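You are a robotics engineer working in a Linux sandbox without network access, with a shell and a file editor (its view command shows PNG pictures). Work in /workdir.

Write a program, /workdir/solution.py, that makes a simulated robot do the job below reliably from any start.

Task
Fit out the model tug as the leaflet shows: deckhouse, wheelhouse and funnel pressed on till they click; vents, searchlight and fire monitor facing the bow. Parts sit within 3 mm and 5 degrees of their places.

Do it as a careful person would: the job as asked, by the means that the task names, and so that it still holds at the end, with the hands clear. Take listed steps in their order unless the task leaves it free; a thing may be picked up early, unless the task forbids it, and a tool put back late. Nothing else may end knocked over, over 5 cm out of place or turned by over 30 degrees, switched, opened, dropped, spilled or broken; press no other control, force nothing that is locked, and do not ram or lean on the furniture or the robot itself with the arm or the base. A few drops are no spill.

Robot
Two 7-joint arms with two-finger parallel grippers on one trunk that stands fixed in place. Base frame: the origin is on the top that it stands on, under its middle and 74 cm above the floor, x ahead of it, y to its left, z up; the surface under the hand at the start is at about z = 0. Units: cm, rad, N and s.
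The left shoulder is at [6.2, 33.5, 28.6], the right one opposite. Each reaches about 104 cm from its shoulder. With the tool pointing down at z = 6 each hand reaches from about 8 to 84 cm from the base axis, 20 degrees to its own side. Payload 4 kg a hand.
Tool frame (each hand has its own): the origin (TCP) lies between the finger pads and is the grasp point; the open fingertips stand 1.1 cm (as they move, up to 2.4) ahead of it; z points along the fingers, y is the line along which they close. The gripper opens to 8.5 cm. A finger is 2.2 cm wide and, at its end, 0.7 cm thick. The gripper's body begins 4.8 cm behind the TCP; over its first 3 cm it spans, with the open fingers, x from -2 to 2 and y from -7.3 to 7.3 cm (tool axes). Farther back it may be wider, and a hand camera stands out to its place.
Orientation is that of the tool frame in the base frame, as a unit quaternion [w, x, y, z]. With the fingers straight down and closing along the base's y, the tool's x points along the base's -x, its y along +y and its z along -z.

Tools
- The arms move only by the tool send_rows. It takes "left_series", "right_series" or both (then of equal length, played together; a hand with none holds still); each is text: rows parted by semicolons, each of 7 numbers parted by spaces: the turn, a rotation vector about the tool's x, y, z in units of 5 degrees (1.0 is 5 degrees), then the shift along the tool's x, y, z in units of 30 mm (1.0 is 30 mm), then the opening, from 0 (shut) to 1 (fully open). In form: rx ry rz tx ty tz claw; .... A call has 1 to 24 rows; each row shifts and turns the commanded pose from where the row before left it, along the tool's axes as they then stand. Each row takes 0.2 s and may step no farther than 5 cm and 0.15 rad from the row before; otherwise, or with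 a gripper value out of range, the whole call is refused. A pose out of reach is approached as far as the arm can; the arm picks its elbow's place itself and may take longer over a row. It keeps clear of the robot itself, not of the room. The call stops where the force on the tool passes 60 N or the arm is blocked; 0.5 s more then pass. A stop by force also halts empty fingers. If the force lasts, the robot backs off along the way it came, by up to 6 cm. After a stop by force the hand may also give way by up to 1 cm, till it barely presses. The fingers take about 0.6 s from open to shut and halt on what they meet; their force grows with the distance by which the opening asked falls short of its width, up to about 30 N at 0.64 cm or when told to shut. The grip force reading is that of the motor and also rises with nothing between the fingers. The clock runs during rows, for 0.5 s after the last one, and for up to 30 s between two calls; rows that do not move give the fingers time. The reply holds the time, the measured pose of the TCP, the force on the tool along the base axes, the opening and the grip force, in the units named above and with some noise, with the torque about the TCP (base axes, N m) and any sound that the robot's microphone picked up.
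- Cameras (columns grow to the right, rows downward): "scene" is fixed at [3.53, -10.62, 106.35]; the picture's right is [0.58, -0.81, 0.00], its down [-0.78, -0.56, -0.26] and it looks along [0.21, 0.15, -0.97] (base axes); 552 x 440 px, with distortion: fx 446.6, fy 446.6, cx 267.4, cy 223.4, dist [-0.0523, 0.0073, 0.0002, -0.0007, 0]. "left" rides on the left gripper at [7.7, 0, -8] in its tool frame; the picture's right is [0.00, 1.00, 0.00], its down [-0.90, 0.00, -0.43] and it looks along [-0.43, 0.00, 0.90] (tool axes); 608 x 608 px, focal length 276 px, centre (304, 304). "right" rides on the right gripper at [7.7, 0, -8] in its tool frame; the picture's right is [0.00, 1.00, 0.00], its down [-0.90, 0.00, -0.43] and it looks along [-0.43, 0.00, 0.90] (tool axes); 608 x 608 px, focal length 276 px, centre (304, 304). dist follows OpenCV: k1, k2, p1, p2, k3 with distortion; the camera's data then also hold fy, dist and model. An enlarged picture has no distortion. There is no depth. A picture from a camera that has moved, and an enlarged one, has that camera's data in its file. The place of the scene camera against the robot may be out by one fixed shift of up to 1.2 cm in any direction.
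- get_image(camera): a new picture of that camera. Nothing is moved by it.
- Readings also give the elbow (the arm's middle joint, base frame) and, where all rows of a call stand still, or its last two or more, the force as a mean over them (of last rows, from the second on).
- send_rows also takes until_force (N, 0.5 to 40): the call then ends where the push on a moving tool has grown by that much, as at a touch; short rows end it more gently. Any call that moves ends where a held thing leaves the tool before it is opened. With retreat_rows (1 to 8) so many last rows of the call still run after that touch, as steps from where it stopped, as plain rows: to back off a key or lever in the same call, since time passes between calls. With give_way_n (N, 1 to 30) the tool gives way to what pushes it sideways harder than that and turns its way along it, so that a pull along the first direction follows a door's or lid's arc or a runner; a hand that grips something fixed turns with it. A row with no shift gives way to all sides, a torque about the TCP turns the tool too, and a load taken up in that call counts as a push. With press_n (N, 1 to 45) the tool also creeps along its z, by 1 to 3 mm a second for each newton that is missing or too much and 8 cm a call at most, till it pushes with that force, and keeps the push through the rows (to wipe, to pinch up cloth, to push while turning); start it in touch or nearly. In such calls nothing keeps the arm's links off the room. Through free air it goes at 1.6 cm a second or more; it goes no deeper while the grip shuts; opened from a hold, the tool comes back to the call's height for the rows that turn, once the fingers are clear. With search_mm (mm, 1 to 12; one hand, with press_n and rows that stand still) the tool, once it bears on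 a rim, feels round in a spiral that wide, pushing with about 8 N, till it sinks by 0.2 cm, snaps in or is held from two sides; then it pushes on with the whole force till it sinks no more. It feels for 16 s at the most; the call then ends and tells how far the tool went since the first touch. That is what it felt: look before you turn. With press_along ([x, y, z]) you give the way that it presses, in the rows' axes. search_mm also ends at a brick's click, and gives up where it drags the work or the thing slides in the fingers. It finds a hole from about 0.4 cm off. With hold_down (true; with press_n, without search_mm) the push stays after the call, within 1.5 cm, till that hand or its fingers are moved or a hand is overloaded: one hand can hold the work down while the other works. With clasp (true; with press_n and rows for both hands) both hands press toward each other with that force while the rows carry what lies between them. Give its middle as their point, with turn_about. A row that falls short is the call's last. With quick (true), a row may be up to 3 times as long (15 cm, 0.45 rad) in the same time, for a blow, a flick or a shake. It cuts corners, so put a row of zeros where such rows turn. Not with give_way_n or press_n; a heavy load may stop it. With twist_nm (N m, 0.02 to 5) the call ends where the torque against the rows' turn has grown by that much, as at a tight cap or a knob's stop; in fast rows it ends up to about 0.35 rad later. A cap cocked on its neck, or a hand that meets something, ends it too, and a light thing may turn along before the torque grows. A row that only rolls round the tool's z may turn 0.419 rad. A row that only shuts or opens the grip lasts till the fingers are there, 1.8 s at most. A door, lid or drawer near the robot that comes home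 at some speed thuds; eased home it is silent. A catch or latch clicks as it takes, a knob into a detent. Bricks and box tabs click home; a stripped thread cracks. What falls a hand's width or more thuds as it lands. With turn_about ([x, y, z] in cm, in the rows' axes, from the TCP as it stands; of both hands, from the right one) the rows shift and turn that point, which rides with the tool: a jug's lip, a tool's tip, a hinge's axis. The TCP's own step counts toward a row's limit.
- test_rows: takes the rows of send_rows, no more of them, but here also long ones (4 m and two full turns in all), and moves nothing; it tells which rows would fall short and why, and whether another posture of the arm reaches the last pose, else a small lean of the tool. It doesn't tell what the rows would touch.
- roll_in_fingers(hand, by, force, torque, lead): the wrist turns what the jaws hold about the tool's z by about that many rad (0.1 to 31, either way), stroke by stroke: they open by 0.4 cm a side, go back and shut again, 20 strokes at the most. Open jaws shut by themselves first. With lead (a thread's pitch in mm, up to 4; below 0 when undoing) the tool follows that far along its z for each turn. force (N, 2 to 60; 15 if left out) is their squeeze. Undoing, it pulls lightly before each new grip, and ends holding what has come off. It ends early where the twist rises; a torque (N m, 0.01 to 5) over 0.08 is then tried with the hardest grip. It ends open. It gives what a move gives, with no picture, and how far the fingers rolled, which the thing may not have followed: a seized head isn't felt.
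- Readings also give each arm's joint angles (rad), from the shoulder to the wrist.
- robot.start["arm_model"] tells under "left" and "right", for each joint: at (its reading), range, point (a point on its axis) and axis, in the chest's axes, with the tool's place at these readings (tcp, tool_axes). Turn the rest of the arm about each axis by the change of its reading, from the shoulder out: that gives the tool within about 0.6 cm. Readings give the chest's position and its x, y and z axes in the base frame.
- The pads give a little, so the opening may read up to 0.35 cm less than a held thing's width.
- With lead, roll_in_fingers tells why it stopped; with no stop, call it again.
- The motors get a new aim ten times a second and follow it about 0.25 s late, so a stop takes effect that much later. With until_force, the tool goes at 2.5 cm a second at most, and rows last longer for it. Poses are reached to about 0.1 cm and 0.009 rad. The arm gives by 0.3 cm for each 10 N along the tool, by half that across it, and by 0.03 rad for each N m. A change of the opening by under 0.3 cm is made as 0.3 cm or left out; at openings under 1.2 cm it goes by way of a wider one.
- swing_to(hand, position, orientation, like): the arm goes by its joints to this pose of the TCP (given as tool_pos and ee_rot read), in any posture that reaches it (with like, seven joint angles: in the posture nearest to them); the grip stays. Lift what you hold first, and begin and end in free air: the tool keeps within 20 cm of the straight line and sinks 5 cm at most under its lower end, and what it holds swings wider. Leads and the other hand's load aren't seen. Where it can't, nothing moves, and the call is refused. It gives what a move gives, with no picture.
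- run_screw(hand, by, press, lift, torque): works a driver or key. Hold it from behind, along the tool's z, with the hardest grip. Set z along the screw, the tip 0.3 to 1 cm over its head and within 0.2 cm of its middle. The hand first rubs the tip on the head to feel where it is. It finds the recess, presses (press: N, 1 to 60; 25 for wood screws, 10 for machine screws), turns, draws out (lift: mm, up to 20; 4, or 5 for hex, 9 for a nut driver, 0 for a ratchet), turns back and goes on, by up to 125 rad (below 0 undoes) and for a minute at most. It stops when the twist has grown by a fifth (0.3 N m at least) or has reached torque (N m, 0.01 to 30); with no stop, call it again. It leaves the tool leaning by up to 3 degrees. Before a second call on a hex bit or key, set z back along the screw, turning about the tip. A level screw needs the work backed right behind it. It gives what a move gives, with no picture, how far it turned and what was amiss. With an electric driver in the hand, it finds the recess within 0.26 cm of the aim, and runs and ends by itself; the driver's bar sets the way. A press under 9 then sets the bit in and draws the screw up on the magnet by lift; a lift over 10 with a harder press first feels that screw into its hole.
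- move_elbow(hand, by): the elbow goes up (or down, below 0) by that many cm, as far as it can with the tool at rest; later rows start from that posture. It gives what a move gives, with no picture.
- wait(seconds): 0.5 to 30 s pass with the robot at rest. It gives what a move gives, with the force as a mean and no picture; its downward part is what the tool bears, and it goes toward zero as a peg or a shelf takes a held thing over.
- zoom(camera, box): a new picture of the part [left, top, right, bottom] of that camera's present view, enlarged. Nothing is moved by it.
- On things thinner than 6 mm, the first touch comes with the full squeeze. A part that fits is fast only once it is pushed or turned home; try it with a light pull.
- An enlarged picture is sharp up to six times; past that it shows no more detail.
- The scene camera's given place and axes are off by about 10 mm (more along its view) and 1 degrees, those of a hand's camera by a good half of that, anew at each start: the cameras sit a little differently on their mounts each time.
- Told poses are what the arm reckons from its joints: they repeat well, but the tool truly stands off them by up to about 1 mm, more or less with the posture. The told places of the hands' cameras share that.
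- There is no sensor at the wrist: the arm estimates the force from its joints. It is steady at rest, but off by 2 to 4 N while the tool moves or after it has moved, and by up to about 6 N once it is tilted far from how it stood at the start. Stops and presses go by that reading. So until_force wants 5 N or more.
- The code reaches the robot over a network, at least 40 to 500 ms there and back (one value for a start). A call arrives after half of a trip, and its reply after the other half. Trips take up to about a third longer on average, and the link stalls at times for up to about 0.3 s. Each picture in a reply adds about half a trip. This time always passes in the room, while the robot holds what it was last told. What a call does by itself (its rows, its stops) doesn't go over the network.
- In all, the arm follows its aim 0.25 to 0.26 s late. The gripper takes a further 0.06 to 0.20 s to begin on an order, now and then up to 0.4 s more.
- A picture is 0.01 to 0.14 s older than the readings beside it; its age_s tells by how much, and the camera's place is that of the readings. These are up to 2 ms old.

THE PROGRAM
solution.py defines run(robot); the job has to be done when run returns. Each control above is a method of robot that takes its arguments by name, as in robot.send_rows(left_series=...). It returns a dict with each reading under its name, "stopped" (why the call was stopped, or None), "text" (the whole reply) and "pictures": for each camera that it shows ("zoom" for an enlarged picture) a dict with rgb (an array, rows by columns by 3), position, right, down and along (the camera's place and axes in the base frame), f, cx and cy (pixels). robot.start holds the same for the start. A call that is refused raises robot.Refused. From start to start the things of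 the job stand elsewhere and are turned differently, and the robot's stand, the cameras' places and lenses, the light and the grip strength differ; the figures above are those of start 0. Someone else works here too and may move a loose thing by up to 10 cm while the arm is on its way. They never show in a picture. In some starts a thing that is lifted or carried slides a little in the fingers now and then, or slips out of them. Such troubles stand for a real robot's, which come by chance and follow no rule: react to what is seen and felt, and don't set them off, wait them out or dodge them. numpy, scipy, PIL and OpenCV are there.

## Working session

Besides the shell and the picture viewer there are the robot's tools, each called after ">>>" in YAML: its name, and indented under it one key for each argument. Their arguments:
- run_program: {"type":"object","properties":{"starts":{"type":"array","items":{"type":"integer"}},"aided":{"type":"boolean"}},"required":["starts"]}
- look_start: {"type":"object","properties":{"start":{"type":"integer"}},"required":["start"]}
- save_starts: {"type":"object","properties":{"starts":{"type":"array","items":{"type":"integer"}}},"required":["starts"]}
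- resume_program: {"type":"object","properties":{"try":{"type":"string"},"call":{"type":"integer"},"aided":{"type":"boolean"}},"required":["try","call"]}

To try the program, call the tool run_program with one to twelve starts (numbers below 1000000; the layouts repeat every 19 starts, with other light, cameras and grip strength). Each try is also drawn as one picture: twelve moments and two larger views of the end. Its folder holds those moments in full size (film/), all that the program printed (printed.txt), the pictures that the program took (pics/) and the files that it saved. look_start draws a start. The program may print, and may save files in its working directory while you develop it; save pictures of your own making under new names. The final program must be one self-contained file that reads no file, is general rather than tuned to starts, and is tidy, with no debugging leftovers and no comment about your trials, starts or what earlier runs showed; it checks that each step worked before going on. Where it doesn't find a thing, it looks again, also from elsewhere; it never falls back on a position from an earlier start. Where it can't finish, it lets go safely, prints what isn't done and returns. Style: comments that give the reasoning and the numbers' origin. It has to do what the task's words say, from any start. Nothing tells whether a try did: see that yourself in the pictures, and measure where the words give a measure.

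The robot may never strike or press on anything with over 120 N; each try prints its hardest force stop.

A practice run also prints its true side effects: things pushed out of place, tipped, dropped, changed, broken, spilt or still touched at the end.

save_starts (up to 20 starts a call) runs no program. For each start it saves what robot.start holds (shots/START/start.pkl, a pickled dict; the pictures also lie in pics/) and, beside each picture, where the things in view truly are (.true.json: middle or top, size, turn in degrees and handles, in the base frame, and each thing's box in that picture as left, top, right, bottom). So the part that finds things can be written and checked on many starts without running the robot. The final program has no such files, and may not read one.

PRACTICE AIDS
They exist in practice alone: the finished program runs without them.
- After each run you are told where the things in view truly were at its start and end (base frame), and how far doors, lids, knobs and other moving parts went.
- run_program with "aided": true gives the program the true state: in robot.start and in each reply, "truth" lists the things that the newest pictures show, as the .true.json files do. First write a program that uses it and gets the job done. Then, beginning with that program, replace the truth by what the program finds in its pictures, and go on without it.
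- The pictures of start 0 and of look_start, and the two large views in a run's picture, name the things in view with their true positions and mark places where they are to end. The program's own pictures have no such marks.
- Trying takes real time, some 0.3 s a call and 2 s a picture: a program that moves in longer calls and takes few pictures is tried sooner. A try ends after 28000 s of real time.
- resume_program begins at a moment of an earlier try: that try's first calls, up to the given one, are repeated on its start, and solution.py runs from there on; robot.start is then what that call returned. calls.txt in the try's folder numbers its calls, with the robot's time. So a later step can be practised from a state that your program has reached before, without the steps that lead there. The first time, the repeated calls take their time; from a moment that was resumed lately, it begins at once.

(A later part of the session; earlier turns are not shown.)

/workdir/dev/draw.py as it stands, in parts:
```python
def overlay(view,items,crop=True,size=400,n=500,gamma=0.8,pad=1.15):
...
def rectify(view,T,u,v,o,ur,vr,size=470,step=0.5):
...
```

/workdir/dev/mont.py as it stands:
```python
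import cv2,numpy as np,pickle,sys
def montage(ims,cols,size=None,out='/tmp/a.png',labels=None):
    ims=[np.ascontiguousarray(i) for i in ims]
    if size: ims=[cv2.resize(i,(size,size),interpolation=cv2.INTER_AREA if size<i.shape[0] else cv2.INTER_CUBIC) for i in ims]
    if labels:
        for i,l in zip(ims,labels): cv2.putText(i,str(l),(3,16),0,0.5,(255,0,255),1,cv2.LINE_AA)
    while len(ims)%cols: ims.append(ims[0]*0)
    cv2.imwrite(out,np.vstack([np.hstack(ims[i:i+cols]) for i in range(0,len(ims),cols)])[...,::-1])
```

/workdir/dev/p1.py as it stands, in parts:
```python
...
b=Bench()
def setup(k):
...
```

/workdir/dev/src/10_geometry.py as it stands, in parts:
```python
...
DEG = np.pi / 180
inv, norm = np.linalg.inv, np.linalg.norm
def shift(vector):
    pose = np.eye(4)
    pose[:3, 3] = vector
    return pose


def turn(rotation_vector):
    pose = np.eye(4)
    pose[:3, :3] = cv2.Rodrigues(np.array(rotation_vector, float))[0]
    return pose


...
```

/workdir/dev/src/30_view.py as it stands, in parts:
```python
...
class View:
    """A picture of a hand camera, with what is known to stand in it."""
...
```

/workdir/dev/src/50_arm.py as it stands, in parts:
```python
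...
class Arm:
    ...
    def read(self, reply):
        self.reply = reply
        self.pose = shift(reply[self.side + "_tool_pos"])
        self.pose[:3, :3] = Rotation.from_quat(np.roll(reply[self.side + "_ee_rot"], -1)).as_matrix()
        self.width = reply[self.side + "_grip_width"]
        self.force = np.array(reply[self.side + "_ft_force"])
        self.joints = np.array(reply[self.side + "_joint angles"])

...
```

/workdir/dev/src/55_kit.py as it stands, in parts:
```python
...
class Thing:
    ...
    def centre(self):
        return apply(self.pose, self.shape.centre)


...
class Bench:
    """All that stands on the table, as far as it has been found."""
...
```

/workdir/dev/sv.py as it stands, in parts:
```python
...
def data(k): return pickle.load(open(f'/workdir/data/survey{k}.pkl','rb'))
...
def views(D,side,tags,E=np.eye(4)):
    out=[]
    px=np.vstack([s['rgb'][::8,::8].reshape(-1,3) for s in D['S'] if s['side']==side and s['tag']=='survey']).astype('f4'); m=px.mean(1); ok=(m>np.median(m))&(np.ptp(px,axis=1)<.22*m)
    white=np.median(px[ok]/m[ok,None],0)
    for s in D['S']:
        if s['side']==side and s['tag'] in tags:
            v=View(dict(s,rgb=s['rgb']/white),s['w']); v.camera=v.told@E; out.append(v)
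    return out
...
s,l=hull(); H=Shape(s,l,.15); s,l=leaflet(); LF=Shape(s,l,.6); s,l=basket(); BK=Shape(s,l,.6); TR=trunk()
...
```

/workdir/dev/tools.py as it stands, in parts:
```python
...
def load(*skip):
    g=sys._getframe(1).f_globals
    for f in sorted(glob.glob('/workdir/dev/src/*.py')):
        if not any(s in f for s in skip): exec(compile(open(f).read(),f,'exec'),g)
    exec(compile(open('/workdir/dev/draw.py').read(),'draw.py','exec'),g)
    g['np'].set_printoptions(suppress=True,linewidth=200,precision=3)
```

```bash
cd /workdir/runs; cat 012_start9/log.txt; cat /tmp/p1.out | tail -14
```

```text
there swivel 0.6 elbow [9.78, 34.41, 70.5] q [-0.223  0.094  0.068  2.321 -0.007  0.724  0.302] t 33.5
rest swivel 0.6 elbow [9.68, 34.4, 70.5] q [-0.223  0.093  0.068  2.321 -0.007  0.724  0.3  ] t 36.6
rest swivel 0.6 elbow [9.68, 34.4, 70.5] q [-0.223  0.093  0.068  2.321 -0.007  0.724  0.3  ] t 39.8
elbow swivel 0.6 elbow [9.68, 34.4, 70.5] q [-0.223  0.093  0.068  2.321 -0.007  0.724  0.3  ] t 40.8 [0.01 0.   0.  ]
, 0.3]
left_elbow: [9.68, 34.4, 70.5]
left hand out of reach, approached as far as the arm can: row 1
right_tool_pos: [31.03, -39.31, 32.0]
right_ee_rot: [0.003, 0.708, -0.707, 0.0]
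right_ft_force: [0.2, -0.6, 0.4]
right_torque: [-0.06, 0.17, -0.02]
right_grip_width: 8.53
right_grasp_force: 0.0
right_joint angles: [-0.293, -0.11, -0.04, 1.92, 0.0, 1.333, -1.316]
right_elbow: [1.41, -32.18, 70.4]
chest position: [-0.01, -0.01, 28.58]
chest axes: [[1.0, 0.0, 0.0], [0.0, 1.0, 0.0], [0.0, 0.0, 1.0]]
rest6 swivel 0.6 elbow [9.68, 34.4, 70.5] q [-0.223  0.093  0.068  2.321 -0.007  0.724  0.3  ] t 42.8
rest6 swivel 0.6 elbow [9.68, 34.4, 70.5] q [-0.223  0.093  0.068  2.321 -0.007  0.724  0.3  ] t 44.8
rest6 swivel 0.6 elbow [9.68, 34.4, 70.5] q [-0.223  0.093  0.068  2.321 -0.007  0.724  0.3  ] t 46.8
slow5 swivel 0.5 elbow [10.29, 34.51, 70.39] q [-0.225  0.106  0.068  2.328 -0.009  0.703  0.302] t 48.6
slow5 swivel 0.6 elbow [10.8, 34.72, 70.38] q [-0.225  0.12   0.068  2.339 -0.01   0.681  0.305] t 50.4
slow5 swivel 0.5 elbow [11.3, 34.8, 70.29] q [-0.225  0.131  0.068  2.347 -0.012  0.66   0.307] t 52.1
slow5 swivel 0.4 elbow [11.79, 34.89, 70.18] q [-0.227  0.145  0.068  2.356 -0.014  0.637  0.309] t 53.9
elbow swivel 0.4 elbow [11.79, 34.89, 70.18] q [-0.227  0.145  0.068  2.356 -0.014  0.637  0.309] t 55.0
fast1 swivel 0.7 elbow [8.81, 34.21, 70.63] q [-0.223  0.072  0.07   2.3   -0.007  0.77   0.302] t 55.9
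fast1 swivel 0.9 elbow [6.29, 33.6, 70.69] q [-0.222  0.009  0.07   2.238 -0.002  0.894  0.295] t 56.9
fast1 swivel 1.2 elbow [4.1, 33.09, 70.61] q [-0.218 -0.044  0.068  2.169  0.003  1.014  0.288] t 57.9
every row is in reach
(30, 20, 16) swivel 4.2 elbow [12.49, 32.1, 70.19] q [ 0.22   0.161 -0.305  2.25   0.068  0.74  -0.569] t 61.7
(30, 5, 18) swivel 8.7 elbow [17.51, 26.4, 68.5] q [ 0.567  0.326 -0.37   1.944  0.147  0.895 -1.007] t 64.9
(40, -5, 18) swivel 12.5 elbow [25.4, 19.1, 63.2] q [ 0.646  0.609 -0.318  1.47   0.199  1.096 -1.   ] t 68.1
(25, -10, 18) swivel 12.3 elbow [19.29, 16.6, 65.0] q [ 0.918  0.531 -0.356  1.616  0.204  1.03  -1.33 ] t 71.2
(20, 20, 16) swivel 0.3 elbow [4.88, 34.19, 70.59] q [ 0.449 -0.031 -0.276  2.454 -0.016  0.717 -0.71 ] t 75.2
(40, 35, 16) swivel 0.1 elbow [17.7, 33.73, 68.98] q [-0.01   0.281  0.066  2.066 -0.026  0.794  0.096] t 79.0
(25, 48, 20) swivel 1.2 elbow [5.41, 33.39, 70.71] q [-0.384 -0.014  0.286  2.26   0.005  0.895  0.668] t 82.5
(30, 5, 16) swivel 10.0 elbow [18.9, 25.81, 68.0] q [ 0.546  0.365 -0.405  1.974  0.187  0.838 -1.051] t 87.1
0.03 [-0.03  0.07  0.08] [-2.  2. -4.] [ 0.545  0.367 -0.403  1.974  0.187  0.838 -1.047]
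0.06 [-0.04  0.07  0.07] [-2.  2. -4.] [ 0.545  0.367 -0.403  1.974  0.187  0.838 -1.047]
0.09 [ 0.01 -0.02  0.08] [-2.  2. -4.] [ 0.546  0.368 -0.403  1.97   0.188  0.84  -1.049]
0.12 [0.12 0.01 0.07] [-2.  2. -4.] [ 0.545  0.368 -0.403  1.97   0.188  0.84  -1.045]
0.15 [0.11 0.01 0.06] [-2.  2. -4.] [ 0.545  0.368 -0.403  1.97   0.188  0.838 -1.045]
0.18 [0.11 0.01 0.06] [-2.  2. -4.] [ 0.545  0.368 -0.403  1.97   0.188  0.838 -1.045]
0.21 [0.11 0.01 0.06] [-2.  2. -4.] [ 0.545  0.368 -0.403  1.97   0.188  0.838 -1.045]
0.24 [0.21 0.07 0.06] [-2.  2. -4.] [ 0.543  0.368 -0.401  1.969  0.188  0.84  -1.044]
0.27 [0.2  0.07 0.06] [-2.  2. -4.] [ 0.543  0.368 -0.401  1.969  0.188  0.84  -1.044]
0.30 [0.2  0.07 0.06] [-2.  2. -4.] [ 0.543  0.368 -0.401  1.969  0.188  0.84  -1.044]
0.27 [0.2  0.07 0.06] [-2.  2. -4.] [ 0.543  0.368 -0.401  1.969  0.188  0.84  -1.044]
0.24 [0.2  0.07 0.06] [-2.  2. -4.] [ 0.543  0.368 -0.401  1.969  0.188  0.84  -1.044]
0.21 [0.2  0.07 0.06] [-2.  2. -4.] [ 0.543  0.368 -0.401  1.969  0.188  0.84  -1.044]
0.18 [0.09 0.02 0.04] [-2.  2. -4.] [ 0.545  0.368 -0.403  1.97   0.188  0.838 -1.045]
0.15 [0.1  0.02 0.05] [-2.  2. -4.] [ 0.545  0.368 -0.403  1.97   0.188  0.838 -1.045]
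0.12 [0.1  0.02 0.05] [-2.  2. -4.] [ 0.545  0.368 -0.403  1.97   0.188  0.838 -1.045]
0.09 [0.1  0.02 0.05] [-2.  2. -4.] [ 0.545  0.368 -0.403  1.97   0.188  0.838 -1.045]
0.06 [-0.01 -0.02  0.06] [-2.  2. -4.] [ 0.546  0.368 -0.403  1.972  0.188  0.838 -1.049]
0.03 [ 0.   -0.02  0.07] [-2.  2. -4.] [ 0.546  0.368 -0.403  1.97   0.187  0.838 -1.049]
0.00 [-0.02  0.1   0.05] [-2.  2. -4.] [ 0.545  0.367 -0.403  1.974  0.187  0.836 -1.047]
-0.03 [-0.14  0.05  0.04] [-2.  2. -4.] [ 0.548  0.367 -0.403  1.976  0.187  0.836 -1.051]
-0.06 [-0.14  0.04  0.05] [-2.  2. -4.] [ 0.548  0.365 -0.403  1.976  0.187  0.836 -1.051]
-0.09 [-0.14  0.05  0.04] [-2.  2. -4.] [ 0.548  0.365 -0.403  1.976  0.187  0.836 -1.051]
-0.12 [-0.14  0.05  0.04] [-2.  2. -4.] [ 0.548  0.365 -0.403  1.976  0.187  0.836 -1.051]
-0.15 [-0.23 -0.01  0.04] [-2.  2. -4.] [ 0.55   0.365 -0.403  1.976  0.187  0.836 -1.052]
-0.09 [-0.1   0.03  0.06] [-2.  2. -4.] [ 0.548  0.365 -0.403  1.976  0.187  0.836 -1.051]
0.00 [-0.11  0.03  0.05] [-2.  2. -4.] [ 0.548  0.365 -0.403  1.976  0.187  0.836 -1.051]
0.03 [-0.04  0.08  0.05] [-2.  2. -4.] [ 0.546  0.367 -0.403  1.974  0.187  0.836 -1.047]
0.06 [-0.04  0.08  0.05] [-2.  2. -4.] [ 0.546  0.367 -0.403  1.974  0.187  0.836 -1.047]
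0.09 [-0.04  0.08  0.05] [-2.  2. -4.] [ 0.546  0.367 -0.403  1.974  0.187  0.836 -1.047]
0.12 [-0.08  0.18  0.05] [-2.  2. -4.] [ 0.545  0.365 -0.403  1.977  0.187  0.836 -1.045]
0.15 [-0.08  0.18  0.05] [-2.  2. -4.] [ 0.545  0.365 -0.403  1.977  0.187  0.836 -1.045]
0.18 [-0.08  0.18  0.05] [-2.  2. -4.] [ 0.545  0.365 -0.403  1.977  0.187  0.836 -1.045]
0.21 [-0.08  0.18  0.05] [-2.  2. -4.] [ 0.545  0.365 -0.403  1.977  0.187  0.836 -1.045]
0.24 [-0.01  0.3   0.04] [-2.  2. -4.] [ 0.541  0.363 -0.403  1.979  0.185  0.834 -1.042]
0.27 [-0.02  0.3   0.04] [-2.  2. -4.] [ 0.541  0.363 -0.403  1.979  0.185  0.834 -1.042]
0.30 [-0.02  0.3   0.03] [-2.  2. -4.] [ 0.541  0.363 -0.403  1.979  0.185  0.834 -1.042]
0.27 [-0.02  0.3   0.04] [-2.  2. -4.] [ 0.541  0.363 -0.403  1.979  0.185  0.834 -1.042]
0.24 [-0.02  0.3   0.04] [-2.  2. -4.] [ 0.541  0.363 -0.403  1.979  0.185  0.834 -1.042]
0.21 [-0.02  0.3   0.04] [-2.  2. -4.] [ 0.541  0.363 -0.403  1.979  0.185  0.834 -1.042]
0.18 [-0.06  0.21  0.05] [-2.  2. -4.] [ 0.543  0.365 -0.403  1.977  0.187  0.836 -1.044]
0.15 [-0.05  0.23  0.07] [-2.  2. -4.] [ 0.543  0.363 -0.403  1.979  0.185  0.834 -1.044]
0.12 [0.   0.14 0.06] [-2.  2. -4.] [ 0.545  0.365 -0.401  1.976  0.187  0.836 -1.045]
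0.09 [0.   0.14 0.06] [-2.  2. -4.] [ 0.545  0.365 -0.401  1.976  0.187  0.836 -1.045]
0.06 [0.   0.15 0.06] [-2.  2. -4.] [ 0.545  0.365 -0.401  1.976  0.187  0.836 -1.045]
0.03 [-0.07  0.01  0.04] [-2.  2. -4.] [ 0.548  0.367 -0.401  1.974  0.187  0.838 -1.049]
0.00 [-0.07  0.01  0.04] [-2.  2. -4.] [ 0.548  0.367 -0.401  1.974  0.187  0.836 -1.049]
-0.03 [-0.07  0.02  0.04] [-2.  2. -4.] [ 0.548  0.367 -0.401  1.974  0.187  0.836 -1.049]
-0.06 [-0.07  0.02  0.04] [-2.  2. -4.] [ 0.548  0.367 -0.401  1.974  0.187  0.836 -1.049]
-0.09 [-0.03 -0.06  0.06] [-2.  2. -4.] [ 0.55   0.368 -0.401  1.97   0.187  0.838 -1.051]
-0.12 [-0.03 -0.06  0.05] [-2.  2. -4.] [ 0.55   0.368 -0.401  1.97   0.187  0.838 -1.051]
-0.15 [-0.03 -0.06  0.06] [-2.  2. -4.] [ 0.55   0.368 -0.401  1.97   0.187  0.838 -1.051]
-0.09 [-0.03 -0.06  0.06] [-2.  2. -4.] [ 0.55   0.368 -0.401  1.97   0.187  0.838 -1.051]
0.00 [-0.07  0.04  0.04] [-2.  2. -4.] [ 0.548  0.367 -0.401  1.974  0.187  0.836 -1.049]
0.03 [-0.08  0.    0.14] [-2.  2. -4.] [ 0.548  0.365 -0.403  1.972  0.185  0.84  -1.047]
0.06 [-0.08  0.    0.13] [-2.  2. -4.] [ 0.548  0.365 -0.403  1.972  0.185  0.84  -1.047]
0.09 [-0.08  0.    0.14] [-2.  2. -4.] [ 0.548  0.365 -0.403  1.972  0.185  0.84  -1.047]
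0.12 [-0.08  0.    0.14] [-2.  2. -4.] [ 0.548  0.365 -0.403  1.972  0.185  0.84  -1.047]
0.15 [-0.07 -0.01  0.25] [-2.  2. -4.] [ 0.546  0.363 -0.403  1.97   0.185  0.843 -1.047]
0.18 [-0.08  0.    0.24] [-2.  2. -4.] [ 0.546  0.363 -0.403  1.97   0.185  0.843 -1.047]
0.21 [-0.08 -0.01  0.24] [-2.  2. -4.] [ 0.546  0.363 -0.403  1.97   0.185  0.843 -1.047]
0.24 [-0.06  0.01  0.35] [-2.  2. -4.] [ 0.546  0.361 -0.403  1.969  0.183  0.846 -1.045]
0.27 [-0.07  0.02  0.34] [-2.  2. -4.] [ 0.546  0.361 -0.403  1.969  0.183  0.846 -1.045]
0.30 [-0.07  0.01  0.34] [-2.  2. -4.] [ 0.546  0.361 -0.403  1.969  0.183  0.846 -1.045]
0.27 [-0.07  0.02  0.34] [-2.  2. -4.] [ 0.546  0.361 -0.403  1.969  0.183  0.846 -1.045]
0.24 [-0.07  0.01  0.34] [-2.  2. -4.] [ 0.546  0.361 -0.403  1.969  0.183  0.846 -1.045]
0.21 [-0.07  0.01  0.34] [-2.  2. -4.] [ 0.546  0.361 -0.403  1.969  0.183  0.846 -1.045]
0.18 [-0.08  0.01  0.24] [-2.  2. -4.] [ 0.546  0.363 -0.403  1.97   0.185  0.843 -1.047]
0.15 [-0.08  0.    0.25] [-2.  2. -4.] [ 0.546  0.363 -0.403  1.97   0.185  0.843 -1.047]
0.12 [-0.08  0.    0.25] [-2.  2. -4.] [ 0.546  0.363 -0.403  1.97   0.185  0.843 -1.047]
0.09 [-0.06  0.02  0.13] [-2.  2. -4.] [ 0.548  0.365 -0.401  1.972  0.185  0.84  -1.047]
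0.06 [-0.06  0.01  0.14] [-2.  2. -4.] [ 0.548  0.365 -0.401  1.972  0.185  0.84  -1.047]
0.03 [-0.06  0.01  0.14] [-2.  2. -4.] [ 0.548  0.365 -0.401  1.972  0.185  0.84  -1.047]
0.00 [-0.06  0.02  0.13] [-2.  2. -4.] [ 0.548  0.365 -0.401  1.972  0.185  0.84  -1.047]
-0.03 [-0.08  0.03  0.01] [-2.  2. -4.] [ 0.548  0.367 -0.401  1.974  0.187  0.836 -1.049]
-0.06 [-0.07  0.02  0.03] [-2.  2. -4.] [ 0.548  0.367 -0.401  1.974  0.187  0.836 -1.049]
-0.09 [-0.07  0.02  0.02] [-2.  2. -4.] [ 0.548  0.367 -0.401  1.974  0.187  0.836 -1.049]
-0.12 [-0.08  0.03 -0.08] [-2.  2. -4.] [ 0.55   0.368 -0.401  1.976  0.188  0.833 -1.051]
-0.15 [-0.07  0.02 -0.07] [-2.  2. -4.] [ 0.55   0.368 -0.401  1.976  0.188  0.833 -1.051]
-0.09 [-0.07  0.02 -0.07] [-2.  2. -4.] [ 0.55   0.368 -0.401  1.976  0.188  0.833 -1.051]
0.00 [-0.05  0.01  0.04] [-2.  2. -4.] [ 0.548  0.367 -0.401  1.974  0.187  0.836 -1.049]
4: deckh(y) windl(x8,8) winch(x40,40t)(y) lifeb(x16,16) flags(y24,24) port (x) starb(y24,24)(x) funne<92> NONE!! wheel(x8,8) roof(y) fire (y8,8) searc(x24,24) mast(x)  476s
5: deckh(y) windl(x16,16) winch(y40,40)(y) lifeb(x) flags(y24,24) port (y32,32) starb<86>(y38,48)(x) funne<90> NONE!! wheel(y) roof<18>(x18,0) fire (y) searc(x) mast<93>(y3,3 16s)<93>(y3,3 13s)<93>(y3,3 12s)<93>(y3,3 11s)  81s
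6: deckh(y) windl<25>(x17,8) winch(y24,24) lifeb<6>(y6,0) flags(y16,16) port (x) starb(x) funne(x16,16) wheel(x8,8) roof<17>(x10,8) fire (y) searc(x) mast(x)  32s
7: deckh(y) windl(x8,8) winch(y8,8) lifeb(y16,16) flags(y16,16) port (x) starb(x) funne(x16,16) wheel(y) roof(y) fire (y) searc<89>(x1,1 27s)<89>(x49,40)(x) mast(x)  64s
8: deckh<8>(y8,0) windl(x) winch<23>(x17,40t)(y) lifeb(y32,32) flags(y16,16) port <82>(x42,40)(x) starb(x) funne(x16,16) wheel(y) roof<16>(y13,8) fire <91>(x13,13)<91>(x3,3)<91>(x3,3)<91>(x3,3) searc(x) mast(x)  45s
9: deckh(y) windl(x) winch(y8,8) lifeb(x8,8) flags(y24,24) port (x) starb(x16,16) funne(y) wheel(y) roof(y8,8) fire (y16,16) searc(x) mast(x)  31s
10: deckh(y) windl(x8,8) winch(y48,48)(y) lifeb(x24,24) flags(y40,40)(y16,16) port (x16,16) starb(x8,8) funne(y0,0 9s) wheel<22>(y22,0) roof(y) fire (y8,8) searc(x24,24) mast(x)  38s
11: deckh(y) windl(x16,16) winch<24> NONE!! lifeb(x) flags(y16,16) port (x16,16) starb(x8,8) funne(x) wheel(y) roof<19>(y19,0) fire (y32,32) searc(x) mast(x)  30s
12: deckh(y) windl(x) winch(x0,0t)(y) lifeb<81>(y7,7)<81>(y49,32) flags(y24,24) port (x16,16) starb(x) funne(x16,16) wheel(x8,8) roof(y24,24) fire (y8,8) searc(x32,32) mast(x)  41s
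13: deckh(y) windl(x8,8) winch NONE!! lifeb(x) flags(y32,32) port (x24,24) starb(x) funne(y0,0 9s) wheel(y) roof(y) fire  NONE!! searc(x) mast(x32,32)  33s
14: deckh(y) windl<24>(x20,8) winch(y8,8) lifeb(x) flags(y16,16) port <58>(x14,14 8s)<58>(x34,24) starb(x16,16) funne(y) wheel(y) roof(y) fire (y8,8) searc(x) mast(x8,8)  39s
15: deckh(y) windl(x) winch NONE!! lifeb<80>(y48,32) flags(y16,16) port (x) starb(x) funne(y8,8) wheel(y) roof(y) fire  NONE!! searc(x8,8) mast(x)  36s
17: deckh(y) windl<28>(x22,16) winch(y16,16) lifeb(y24,24t) flags(y8,8) port (x) starb(x24,24) funne(x) wheel(y) roof(y) fire (y32,32) searc(y24,24) mast(x)  29s
18: deckh<7>(y7,0) windl(x) winch<18> NONE!! lifeb<80>(y24,24)<80>(y48,32) flags(y24,24) port <90> NONE!! starb(x) funne<89>(x1,1t 9s)<89>(x49,40)(y) wheel<21>(y29,16) roof(y) fire (y) searc(x) mast<93>(y51,51 15s)<93>(y3,3 11s)<93>(y3,3 11s)<93>(y3,3 10s)  146s
```

```bash
cd /workdir/dev; cat tools.py sv.py opt.py p1.py; cat > rv.py <<'E'
import glob,pickle,sys,os
exec('\n'.join(open(f).read() for f in sorted(glob.glob('/workdir/dev/src/*.py'))))
exec(open('/workdir/dev/draw.py').read())
from mont import montage
np.set_printoptions(suppress=True,linewidth=220,precision=2)
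class Run:
    def __init__(s,d):
        s.d=d if '/' in d else '/workdir/runs/'+d; s.R=pickle.load(open(s.d+'/rec.pkl','rb'))
        s.V={r['n']:r for r in s.R if r['kind']=='view'}; s.F=[r for r in s.R if r['kind']=='fit']
    def view(s,n):
        r=s.V[n]; T=r['told']
        v=View(dict(rgb=cv2.imread(f'{s.d}/v{n:03d}.jpg')[...,::-1],f=r['f'],cx=r['centre'][0]+.5,cy=r['centre'][1]+.5,along=T[:3,2],down=T[:3,1],position=T[:3,3]),np.clip(r['w'],0,8.5))
        v.camera=r['camera']; v.n=n; return v
E
cat > t1.py <<'E'
from rv import *
B=Bench(); S={t.name:t.shape for t in B.parts}
ims=[];lab=[]
for d,sel in (('011_start9',['port vent','flagstaff','winch']),('011_start13',['funnel','searchlight','mast','wheelhouse'])):
    r=Run(d)
    for name in sel:
        fs=[f for f in r.F if f['name']==name and f['by'] in('pick','check_grip')]
        for f in ([x for x in fs if x['by']=='pick'][-1:]+[x for x in fs if x['by']=='check_grip'][-1:])[(name in('winch','mast')):]:
            v=r.view(f['views'][0]); ims.append(overlay(v,[(S[name],f['pose'])],size=440,n=350)); lab.append(f"{name} {f['views']}")
montage(ims,4,labels=lab)
E
python3 t1.py
```

```text
import sys,glob,pickle,json,time,os
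sys.path.insert(0,'/workdir/dev')
from mont import montage
def load(*skip):
    g=sys._getframe(1).f_globals
    for f in sorted(glob.glob('/workdir/dev/src/*.py')):
        if not any(s in f for s in skip): exec(compile(open(f).read(),f,'exec'),g)
    exec(compile(open('/workdir/dev/draw.py').read(),'draw.py','exec'),g)
    g['np'].set_printoptions(suppress=True,linewidth=200,precision=3)
from tools import *
load()
def data(k): return pickle.load(open(f'/workdir/data/survey{k}.pkl','rb'))
def tr(D,n): return [t for t in D['truth'] if n in t['name']]
def tpose(t): return shift([*t['centre'][:2],0])@turn(Z*t['yaw']*DEG)
def views(D,side,tags,E=np.eye(4)):
    out=[]
    px=np.vstack([s['rgb'][::8,::8].reshape(-1,3) for s in D['S'] if s['side']==side and s['tag']=='survey']).astype('f4'); m=px.mean(1); ok=(m>np.median(m))&(np.ptp(px,axis=1)<.22*m)
    white=np.median(px[ok]/m[ok,None],0)
    for s in D['S']:
        if s['side']==side and s['tag'] in tags:
            v=View(dict(s,rgb=s['rgb']/white),s['w']); v.camera=v.told@E; out.append(v)
    return out
N=dict(deckhouse='white deckhouse',windlass='windlass',winch='winch',lifeboat='lifeboat',flagstaff='flagstaff',vent='vent',funnel='funnel',wheelhouse='brown wheel',roof='roof',monitor='monitor',searchlight='searchlight',mast='mast')
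s,l=hull(); H=Shape(s,l,.15); s,l=leaflet(); LF=Shape(s,l,.6); s,l=basket(); BK=Shape(s,l,.6); TR=trunk()
BD={'left':Shape(board([(0,.2),(6.2,.2),(6.6,-6.3)]),spacing=.3),'right':Shape(board([(-6.2,0),(0,0),(6.2,0)]),spacing=.3)}
from tools import *
import re
COLOUR_NAMES='white grey black brown orange red yellow brass green blue rope deck teak wood'.split()
load('20_')
DECK=6.2
txt=open('models.txt').read()
blocks={re.match(r'def (\w+)',b).group(1):b for b in re.split(r'\n\n\n',txt.strip())}
exec(blocks['peg'].replace('~',''))
NUM=r'~(-?[\d.]+)'
def values(n): return np.array([float(x) for x in re.findall(NUM,blocks[n])])
def subst(n,vals,fmt='{:.6f}'):
    it=iter(vals); return re.sub(NUM,lambda m:fmt.format(next(it)),blocks[n])
class Light(Shape):
    def _skin_samples(s,h): return np.array([[0,0,0,0,0,1.]])
def build(n,vals=None,cls=Shape,spacing=0.1):
    g=dict(globals()); exec(subst(n,values(n) if vals is None else vals),g); r=g[n]()
    return cls(r[0],spacing,r[1]) if isinstance(r,tuple) else cls(r,spacing)
def posefit(sh,T,V,reaches=(.5,.3,.2,.1,.06),nuis=.02):
    def place(x): return [shift([*x[6+2*i:8+2*i],0])@inv(v.camera)@nudged(T,x,sh.centre) for i,v in enumerate(V)]
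    x=fit([(sh,v) for v in V],place,([.5,.5,1e-4,1e-5,1e-5,.2] if T[2,2]>.9999 else [.5]*3+[.2]*3)+[nuis]*(2*len(V)),reaches,600)
    return nudged(T,x,sh.centre),place(x),x
def optimise(n,groups,rounds=3,reach=(.12,.08,.05),count=800):
    v0=values(n); vals=v0.copy()
    for rd in range(rounds):
        sh=build(n,vals,Light); obs=[]
        for gi,g in enumerate(groups):
            g[0],Ms,x=posefit(sh,g[0],g[1])
            for v,M in zip(g[1],Ms):
                m=EdgeMatch(sh,v,M,reach[rd],count)
                if m.length: obs.append((gi,m,M))
        def resid(s2):
            out=[]
            for gi,m,M in obs:
                eye=inv(M)[:3,3]; e=s2.edges; f=[((eye-e[:,:3])*e[:,k:k+3]).sum(1)>=0 for k in (6,9)]
                e=e[(f[0]!=f[1])|(f[0]&((e[:,6:9]*e[:,9:12]).sum(1)<np.cos(38*DEG)))]
                d,i=cKDTree(e[:,:3]).query(m.points,4); c=e[i]; w=m.points[:,None]-c[...,:3]
                t=np.clip((w*c[...,3:6]).sum(2),-c[...,12]/2-.005,c[...,12]/2+.005); foot=c[...,:3]+t[...,None]*c[...,3:6]
                foot=foot[np.arange(len(foot)),norm(foot-m.points[:,None],axis=2).argmin(1)]
                out.append(((m.view.pixels(apply(M,foot))-m.origins)*m.normals).sum(1)/m.scale)
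            return np.concatenate(out)
        h=0.002
        J=np.column_stack([resid(build(n,vals+h*e,Light))/h for e in np.eye(len(vals))]); J[np.abs(J)>2.5]=0
        N=len(J); Jp=np.zeros((N,6*len(groups)+3*len(obs))); r=[];w=[];k=0
        for oi,(gi,m,M) in enumerate(obs):
            L=len(m.points)
            for j in range(6): Jp[k:k+L,6*gi+j]=m.offsets(nudged(M,np.eye(6)[j]*1e-4))/1e-4/m.scale
            for j in range(3): Jp[k:k+L,6*len(groups)+3*oi+j]=m.offsets(shift(np.eye(3)[j]*1e-4)@M)/1e-4/m.scale
            g_,f_=m.pull(np.zeros(L),m.reach*.45); r.append(g_/m.scale); w.append(f_/(f_+.3)*min(1,m.scale/60)); k+=L
        r=np.concatenate(r); w=np.concatenate(w)/0.03**2
        A=np.hstack([J,Jp]); sp=np.r_[[.04]*len(vals),np.concatenate([[1,1,1e-4,1e-5,1e-5,1] if g[0][2,2]>.9999 else [1]*6 for g in groups]),[.02]*3*len(obs)]
        d=np.linalg.solve(A.T@(A*w[:,None])+np.diag(sp**-2.),A.T@(w*r)-np.r_[(vals-v0)/.04**2,np.zeros(Jp.shape[1])])
        vals=vals+d[:len(vals)]
        print(n,rd,'rms',np.sqrt((w*r*r).sum()/w.sum()).round(4),'maxchange',np.abs(vals-v0).max().round(3),flush=True)
    return vals
def save(n,vals):
    t=open('models.txt').read(); new=subst(n,np.round(vals,2),'~{:g}'); open('models.txt','w').write(t.replace(blocks[n],new)); blocks[n]=new
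def show(n,groups,size=380):
    sh=build(n); ims=[]
    for g in groups:
        g[0],Ms,x=posefit(sh,g[0],g[1]); print(n,g[0][:3,3],Rotation.from_matrix(g[0][:3,:3]).as_euler('xyz',degrees=True),'nuis',np.abs(x[6:]).max().round(3))
        ims+=[overlay(v,[(sh,v.camera@M)],size=size,n=500) for v,M in zip(g[1],Ms)]
    return ims
from sv import *
C=pickle.load(open('cal19.pkl','rb')); F=pickle.load(open('furn.pkl','rb'))
class R: start=pickle.load(open(glob.glob('/workdir/shots/*/start.pkl')[0],'rb'))
Arm.reaches=lambda s,p:True
arms={s:Arm(R,s) for s in ('left','right')}
b=Bench()
def setup(k):
    b.hull.pose=C[k,'left'][1]; b.leaflet.pose=F[k,'left','leaf']; b.basket.pose=F[k,'left','basket']
    for s in arms: b.boards[s].pose=F[k,s,'board']; arms[s].aim=upright_tool((31,25*arms[s].sign,22),0)
    f=pickle.load(open(f'/workdir/data/found{k}.pkl','rb'))
    for p in b.parts:
        i=[i for i,x in enumerate(f) if x[0] in p.name][0]; T=f.pop(i)[2]; p.aboard=None
        c=apply(T,p.shape.centre); Rm=T[:3,:3]
        if angle(T[:3,2],Z)<6*DEG: Rm=(tip_onto(T[:3,2],Z)@T)[:3,:3]
        p.pose=resting(p.shape,Rm[None],c,[0 if apply(T,p.shape.corners)[:,2].min()<.45 else .9])[0]
if __name__=='__main__':
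  for k in map(int,sys.argv[1:]):
    setup(k); line=f'{k}: '; t0=time.time()
    for p in b.parts:
        line+=f'{p.name[:5]}'
        for it in range(4):
            arm=arms['left' if p.centre[1]>0 else 'right']; t1=time.time()
            m=plan(b,arm,p); tl=angle(p.pose[:3,2],Z)/DEG
            if tl>5: line+=f'<{tl:.0f}>'
            if m is None: line+=' NONE!!'; break
            ax='xy'[int(abs(m.grip.tool[1,1])>.7)]
            line+=f'({ax}{lean(p.pose@m.grip.tool)/DEG:.0f},{lean(m.target@m.grip.tool)/DEG:.0f}'+('t' if m.spare<1 else '')+(f' {time.time()-t1:.0f}s' if time.time()-t1>8 else '')+')'
            p.pose=m.target
            if m.final: break
        p.aboard=p.seats[0]; b.move_ship(b.hull.pose); line+=' '
    print(line.replace('0,0)',')'),f'{time.time()-t0:.0f}s',flush=True)
```

View /tmp/a.png

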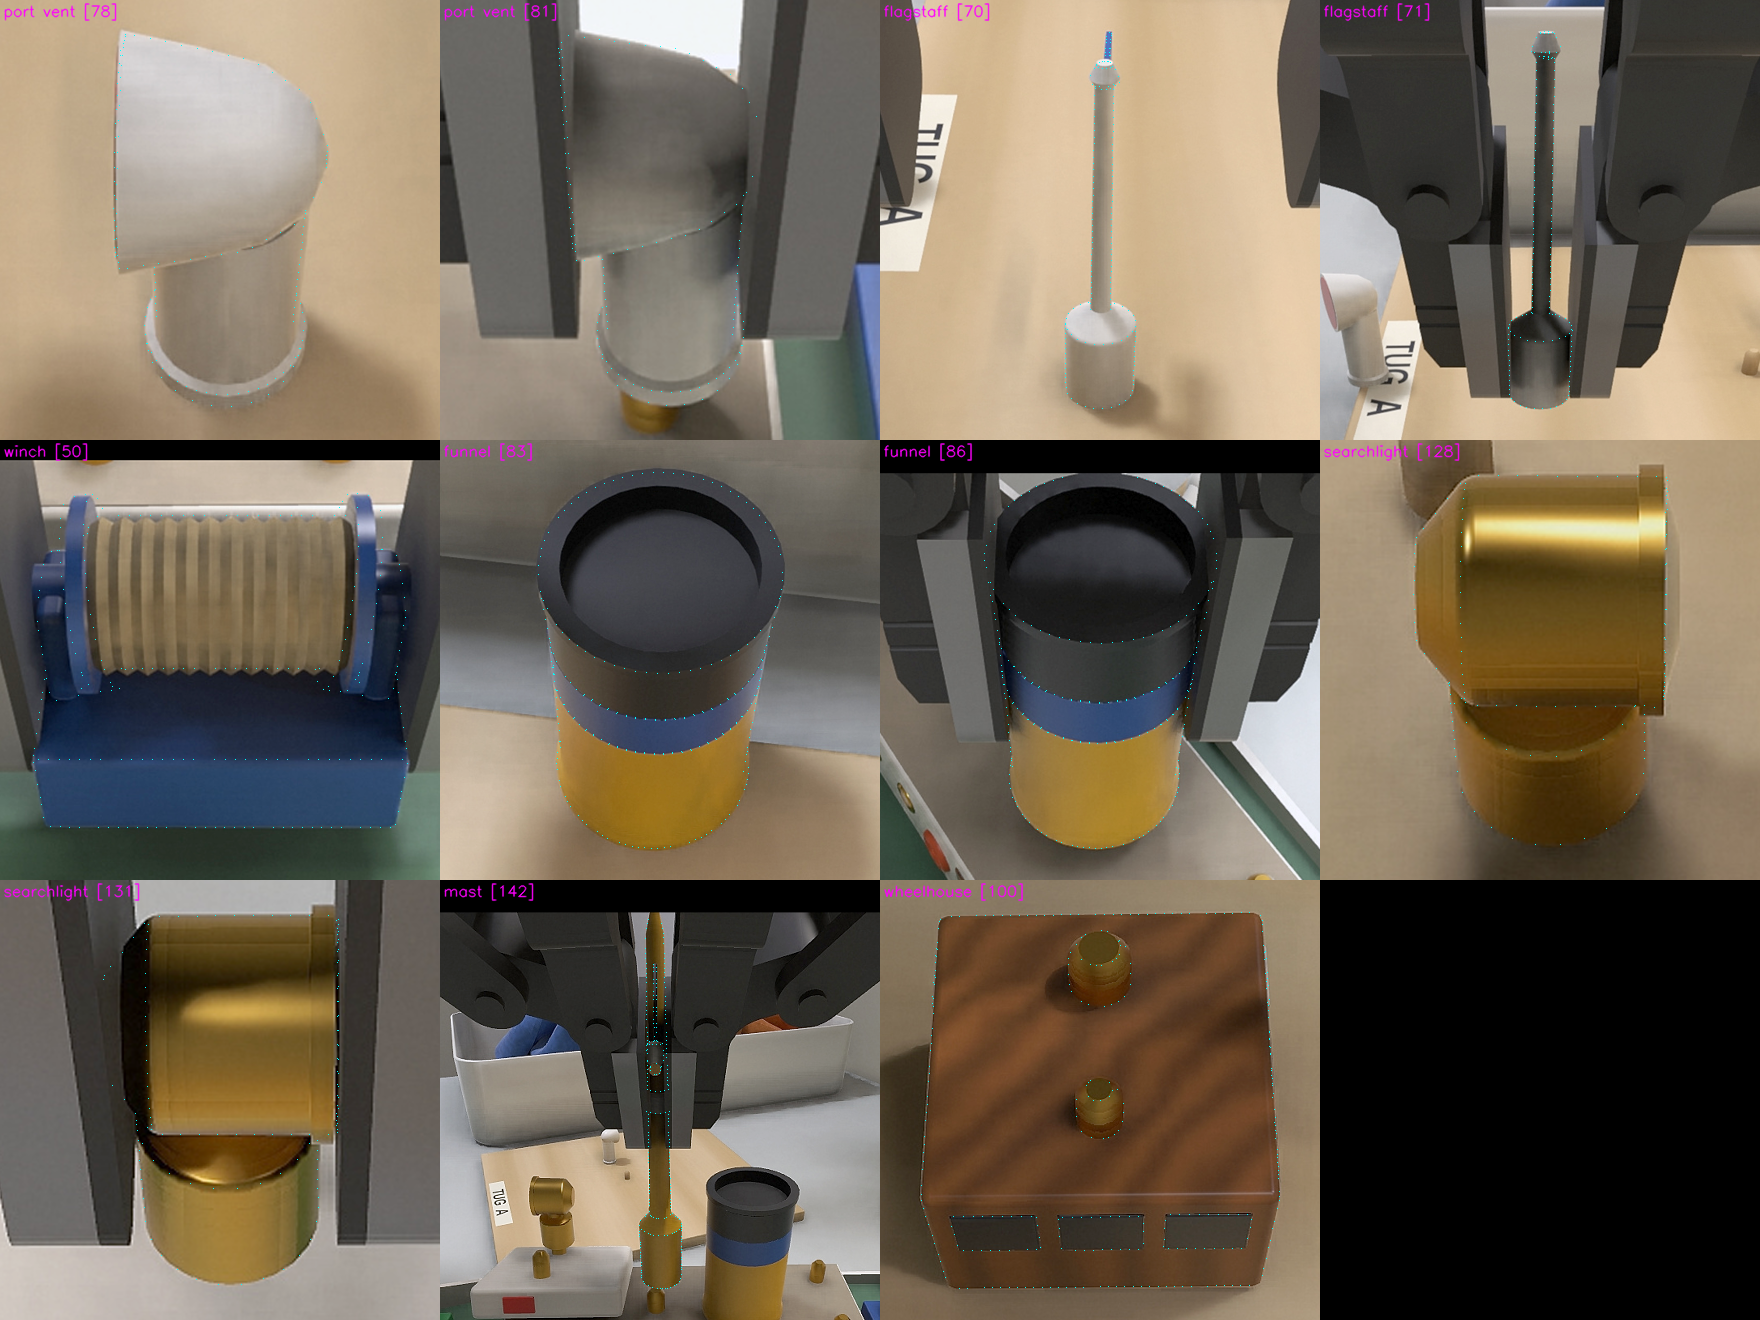

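```bash
cd /workdir/dev; cat > t2.py <<'E'
from p1 import *
K=pickle.load(open('cams.pkl','rb')); print(list(K)[:3])
ims=[];lab=[]
for k,n in [(0,'windlass'),(0,'winch'),(3,'port vent'),(4,'funnel'),(5,'funnel'),(5,'mast'),(18,'mast'),(8,'fire monitor'),(11,'winch'),(15,'winch'),(15,'fire monitor'),(16,'fire monitor'),(18,'winch'),(18,'port vent'),(14,'port vent')]:
    setup(k); p=[q for q in b.parts if q.name==n][0]; side='left' if p.centre[1]>0 else 'right'
    V=views(data(k),side,['survey'])
    for v,c in zip(V,K[k,side]): v.camera=c
    v=min(V,key=lambda v:norm((v.camera[:3,3]-p.centre)[:2]))
    R=7; ims.append(rectify(v,np.eye(4),-Y,X,(0,0,p.centre[2]),(-p.centre[1]-R,-p.centre[1]+R),(p.centre[0]-R,p.centre[0]+R),330,50)); lab.append(f'{k} {n} {p.centre.round(0)}')
montage(ims,5,labels=lab)
E
python3 t2.py
```

```text
[(0, 'left'), (0, 'right'), (1, 'left')]
```

View /tmp/a.png

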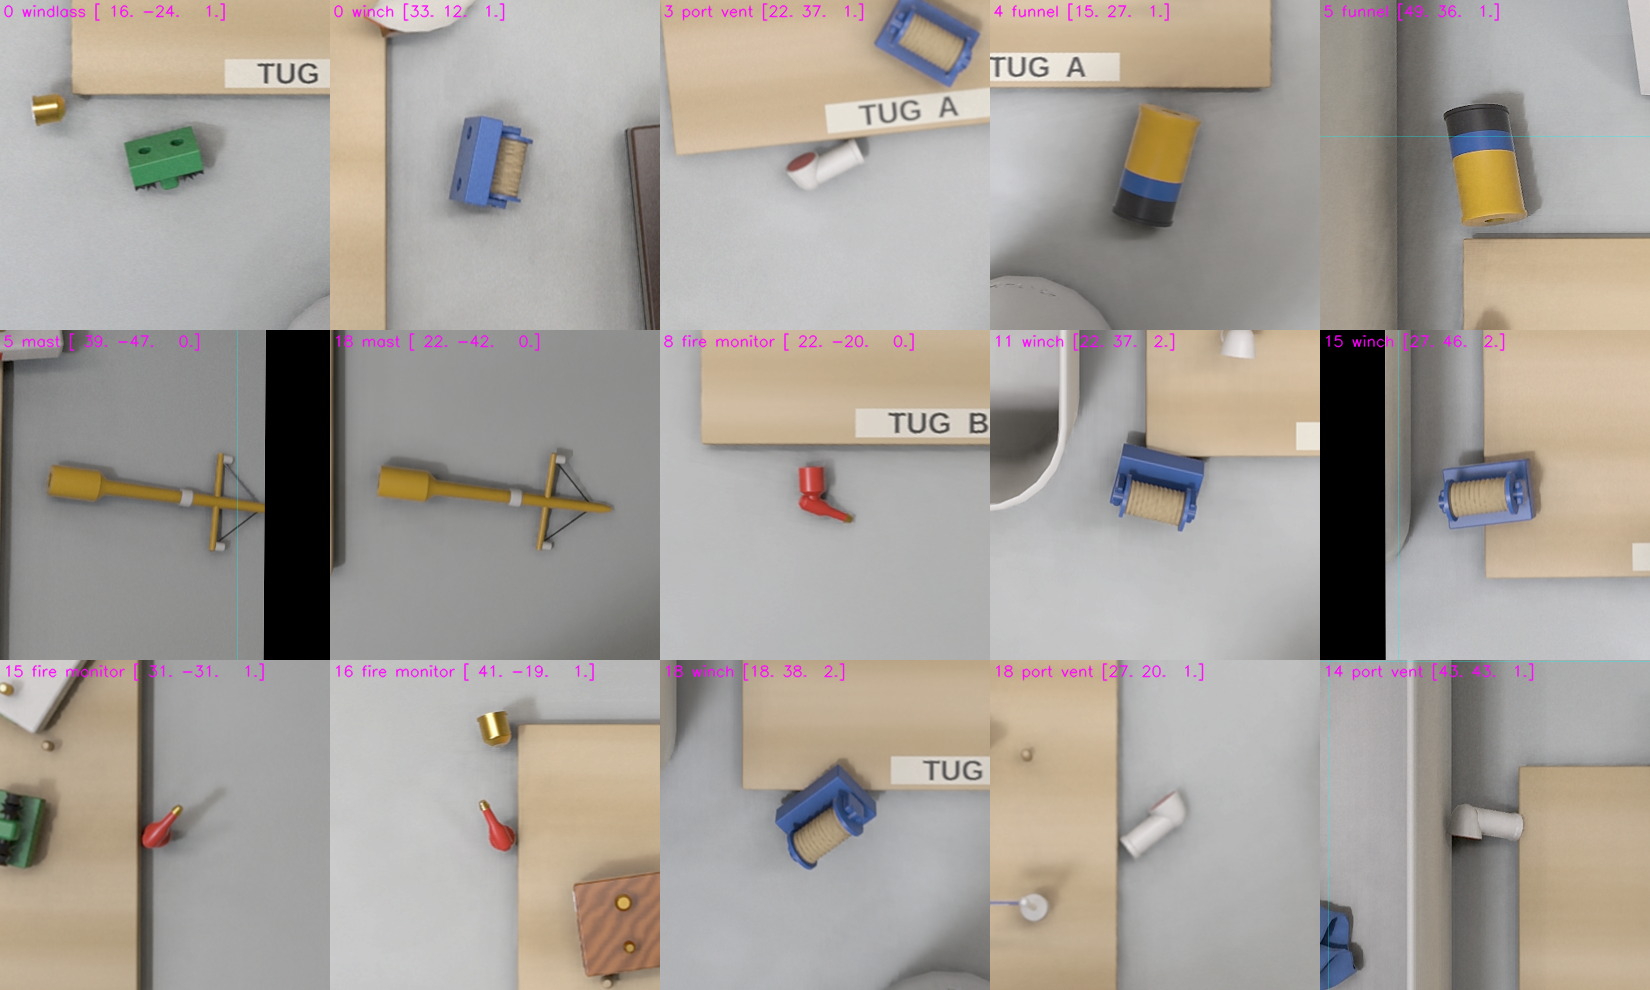

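```bash
cd /workdir/dev; grep -A1 "starboard\|SEATED port" ../runs/011_start9/log.txt | grep -v "go \|--" | cut -c1-200| tail -14; cat > t1.py <<'E'
from rv import *
B=Bench(); S={t.name:t.shape for t in B.parts}
r=Run('011_start9'); ims=[];lab=[]
T=shift((23.45,26.45,.9))@turn(Z*-153*DEG)
for n in (7,8,9,10): ims.append(overlay(r.view(n),[(S['port vent'],T)],size=300,n=60,pad=2.5)); lab.append(n)
for f in r.F:
    if f['name']=='starboard vent' and f['views'][0]>20: ims.append(overlay(r.view(f['views'][0]),[(S['port vent'],f['pose'])],size=300,n=80,pad=2.5)); lab.append(f['views'])
montage(ims[:12],6,labels=lab)
E
python3 t1.py
```

```text
  likeliest find_part starboard vent v[7, 8, 9, 10] [1.22 0.36 0.93] c=[42.71 37.75  0.5 ] tilt 93 yaw -93 low -0.45
  likeliest find_part starboard vent v[7, 8, 9, 10] [1.22 0.36 0.93] c=[42.71 37.75  0.5 ] tilt 93 yaw -93 low -0.45
  likeliest find_part deckhouse v[14, 15] [64.3   0.8   0.95] c=[41.36 17.28  2.54] tilt 2 yaw -85 low 0.84
  SEATED port vent [0.   0.03 0.02] [-0.4  0.3 -2.7]
  likeliest find_part starboard vent v[84, 85, 86, 87] [0.84 0.34 0.91] c=[43.54 37.8   0.63] tilt 105 yaw -94 low -0.50
  likeliest find_part starboard vent v[84, 85, 86, 87] [0.84 0.34 0.91] c=[43.54 37.8   0.63] tilt 105 yaw -94 low -0.50
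  likeliest find_part starboard vent v[88, 89, 90, 91] [1.23 0.39 0.92] c=[ 43.04 -42.32   0.41] tilt 78 yaw 88 low -0.45
  likeliest find_part starboard vent v[92, 93] [-0.09  0.31  0.87] c=[ 43.27 -42.4    0.75] tilt 67 yaw 90 low -0.37
  likeliest find_part starboard vent v[94, 95] [1.73 0.42 0.9 ] c=[ 46.48 -33.56   0.66] tilt 81 yaw -176 low -0.15
  likeliest find_part starboard vent v[96, 97] [1.7  0.4  0.92] c=[ 46.74 -35.34   1.82] tilt 109 yaw 179 low 0.93
PLAN starboard vent right 31s at 1085s final=False w=1.41 y=[ 0.98 -0.21  0.  ] tip=[-0.02 -0.59  1.77] lean 3->3 spare 1.5 take=[ 46.69 -35.46   3.58] leave=[ 50.04 -23.86   2.68]
  support pick starboard vent v[98] [1.55 0.38 0.94]
  likeliest find_part starboard vent v[99, 100] [1.22 0.38 0.91] c=[ 46.43 -34.95   0.17] tilt 97 yaw -178 low -0.55
  likeliest find_part starboard vent v[101, 102] [2.   0.43 0.91] c=[ 46.52 -32.74   0.82] tilt 101 yaw -174 low 0.04
```

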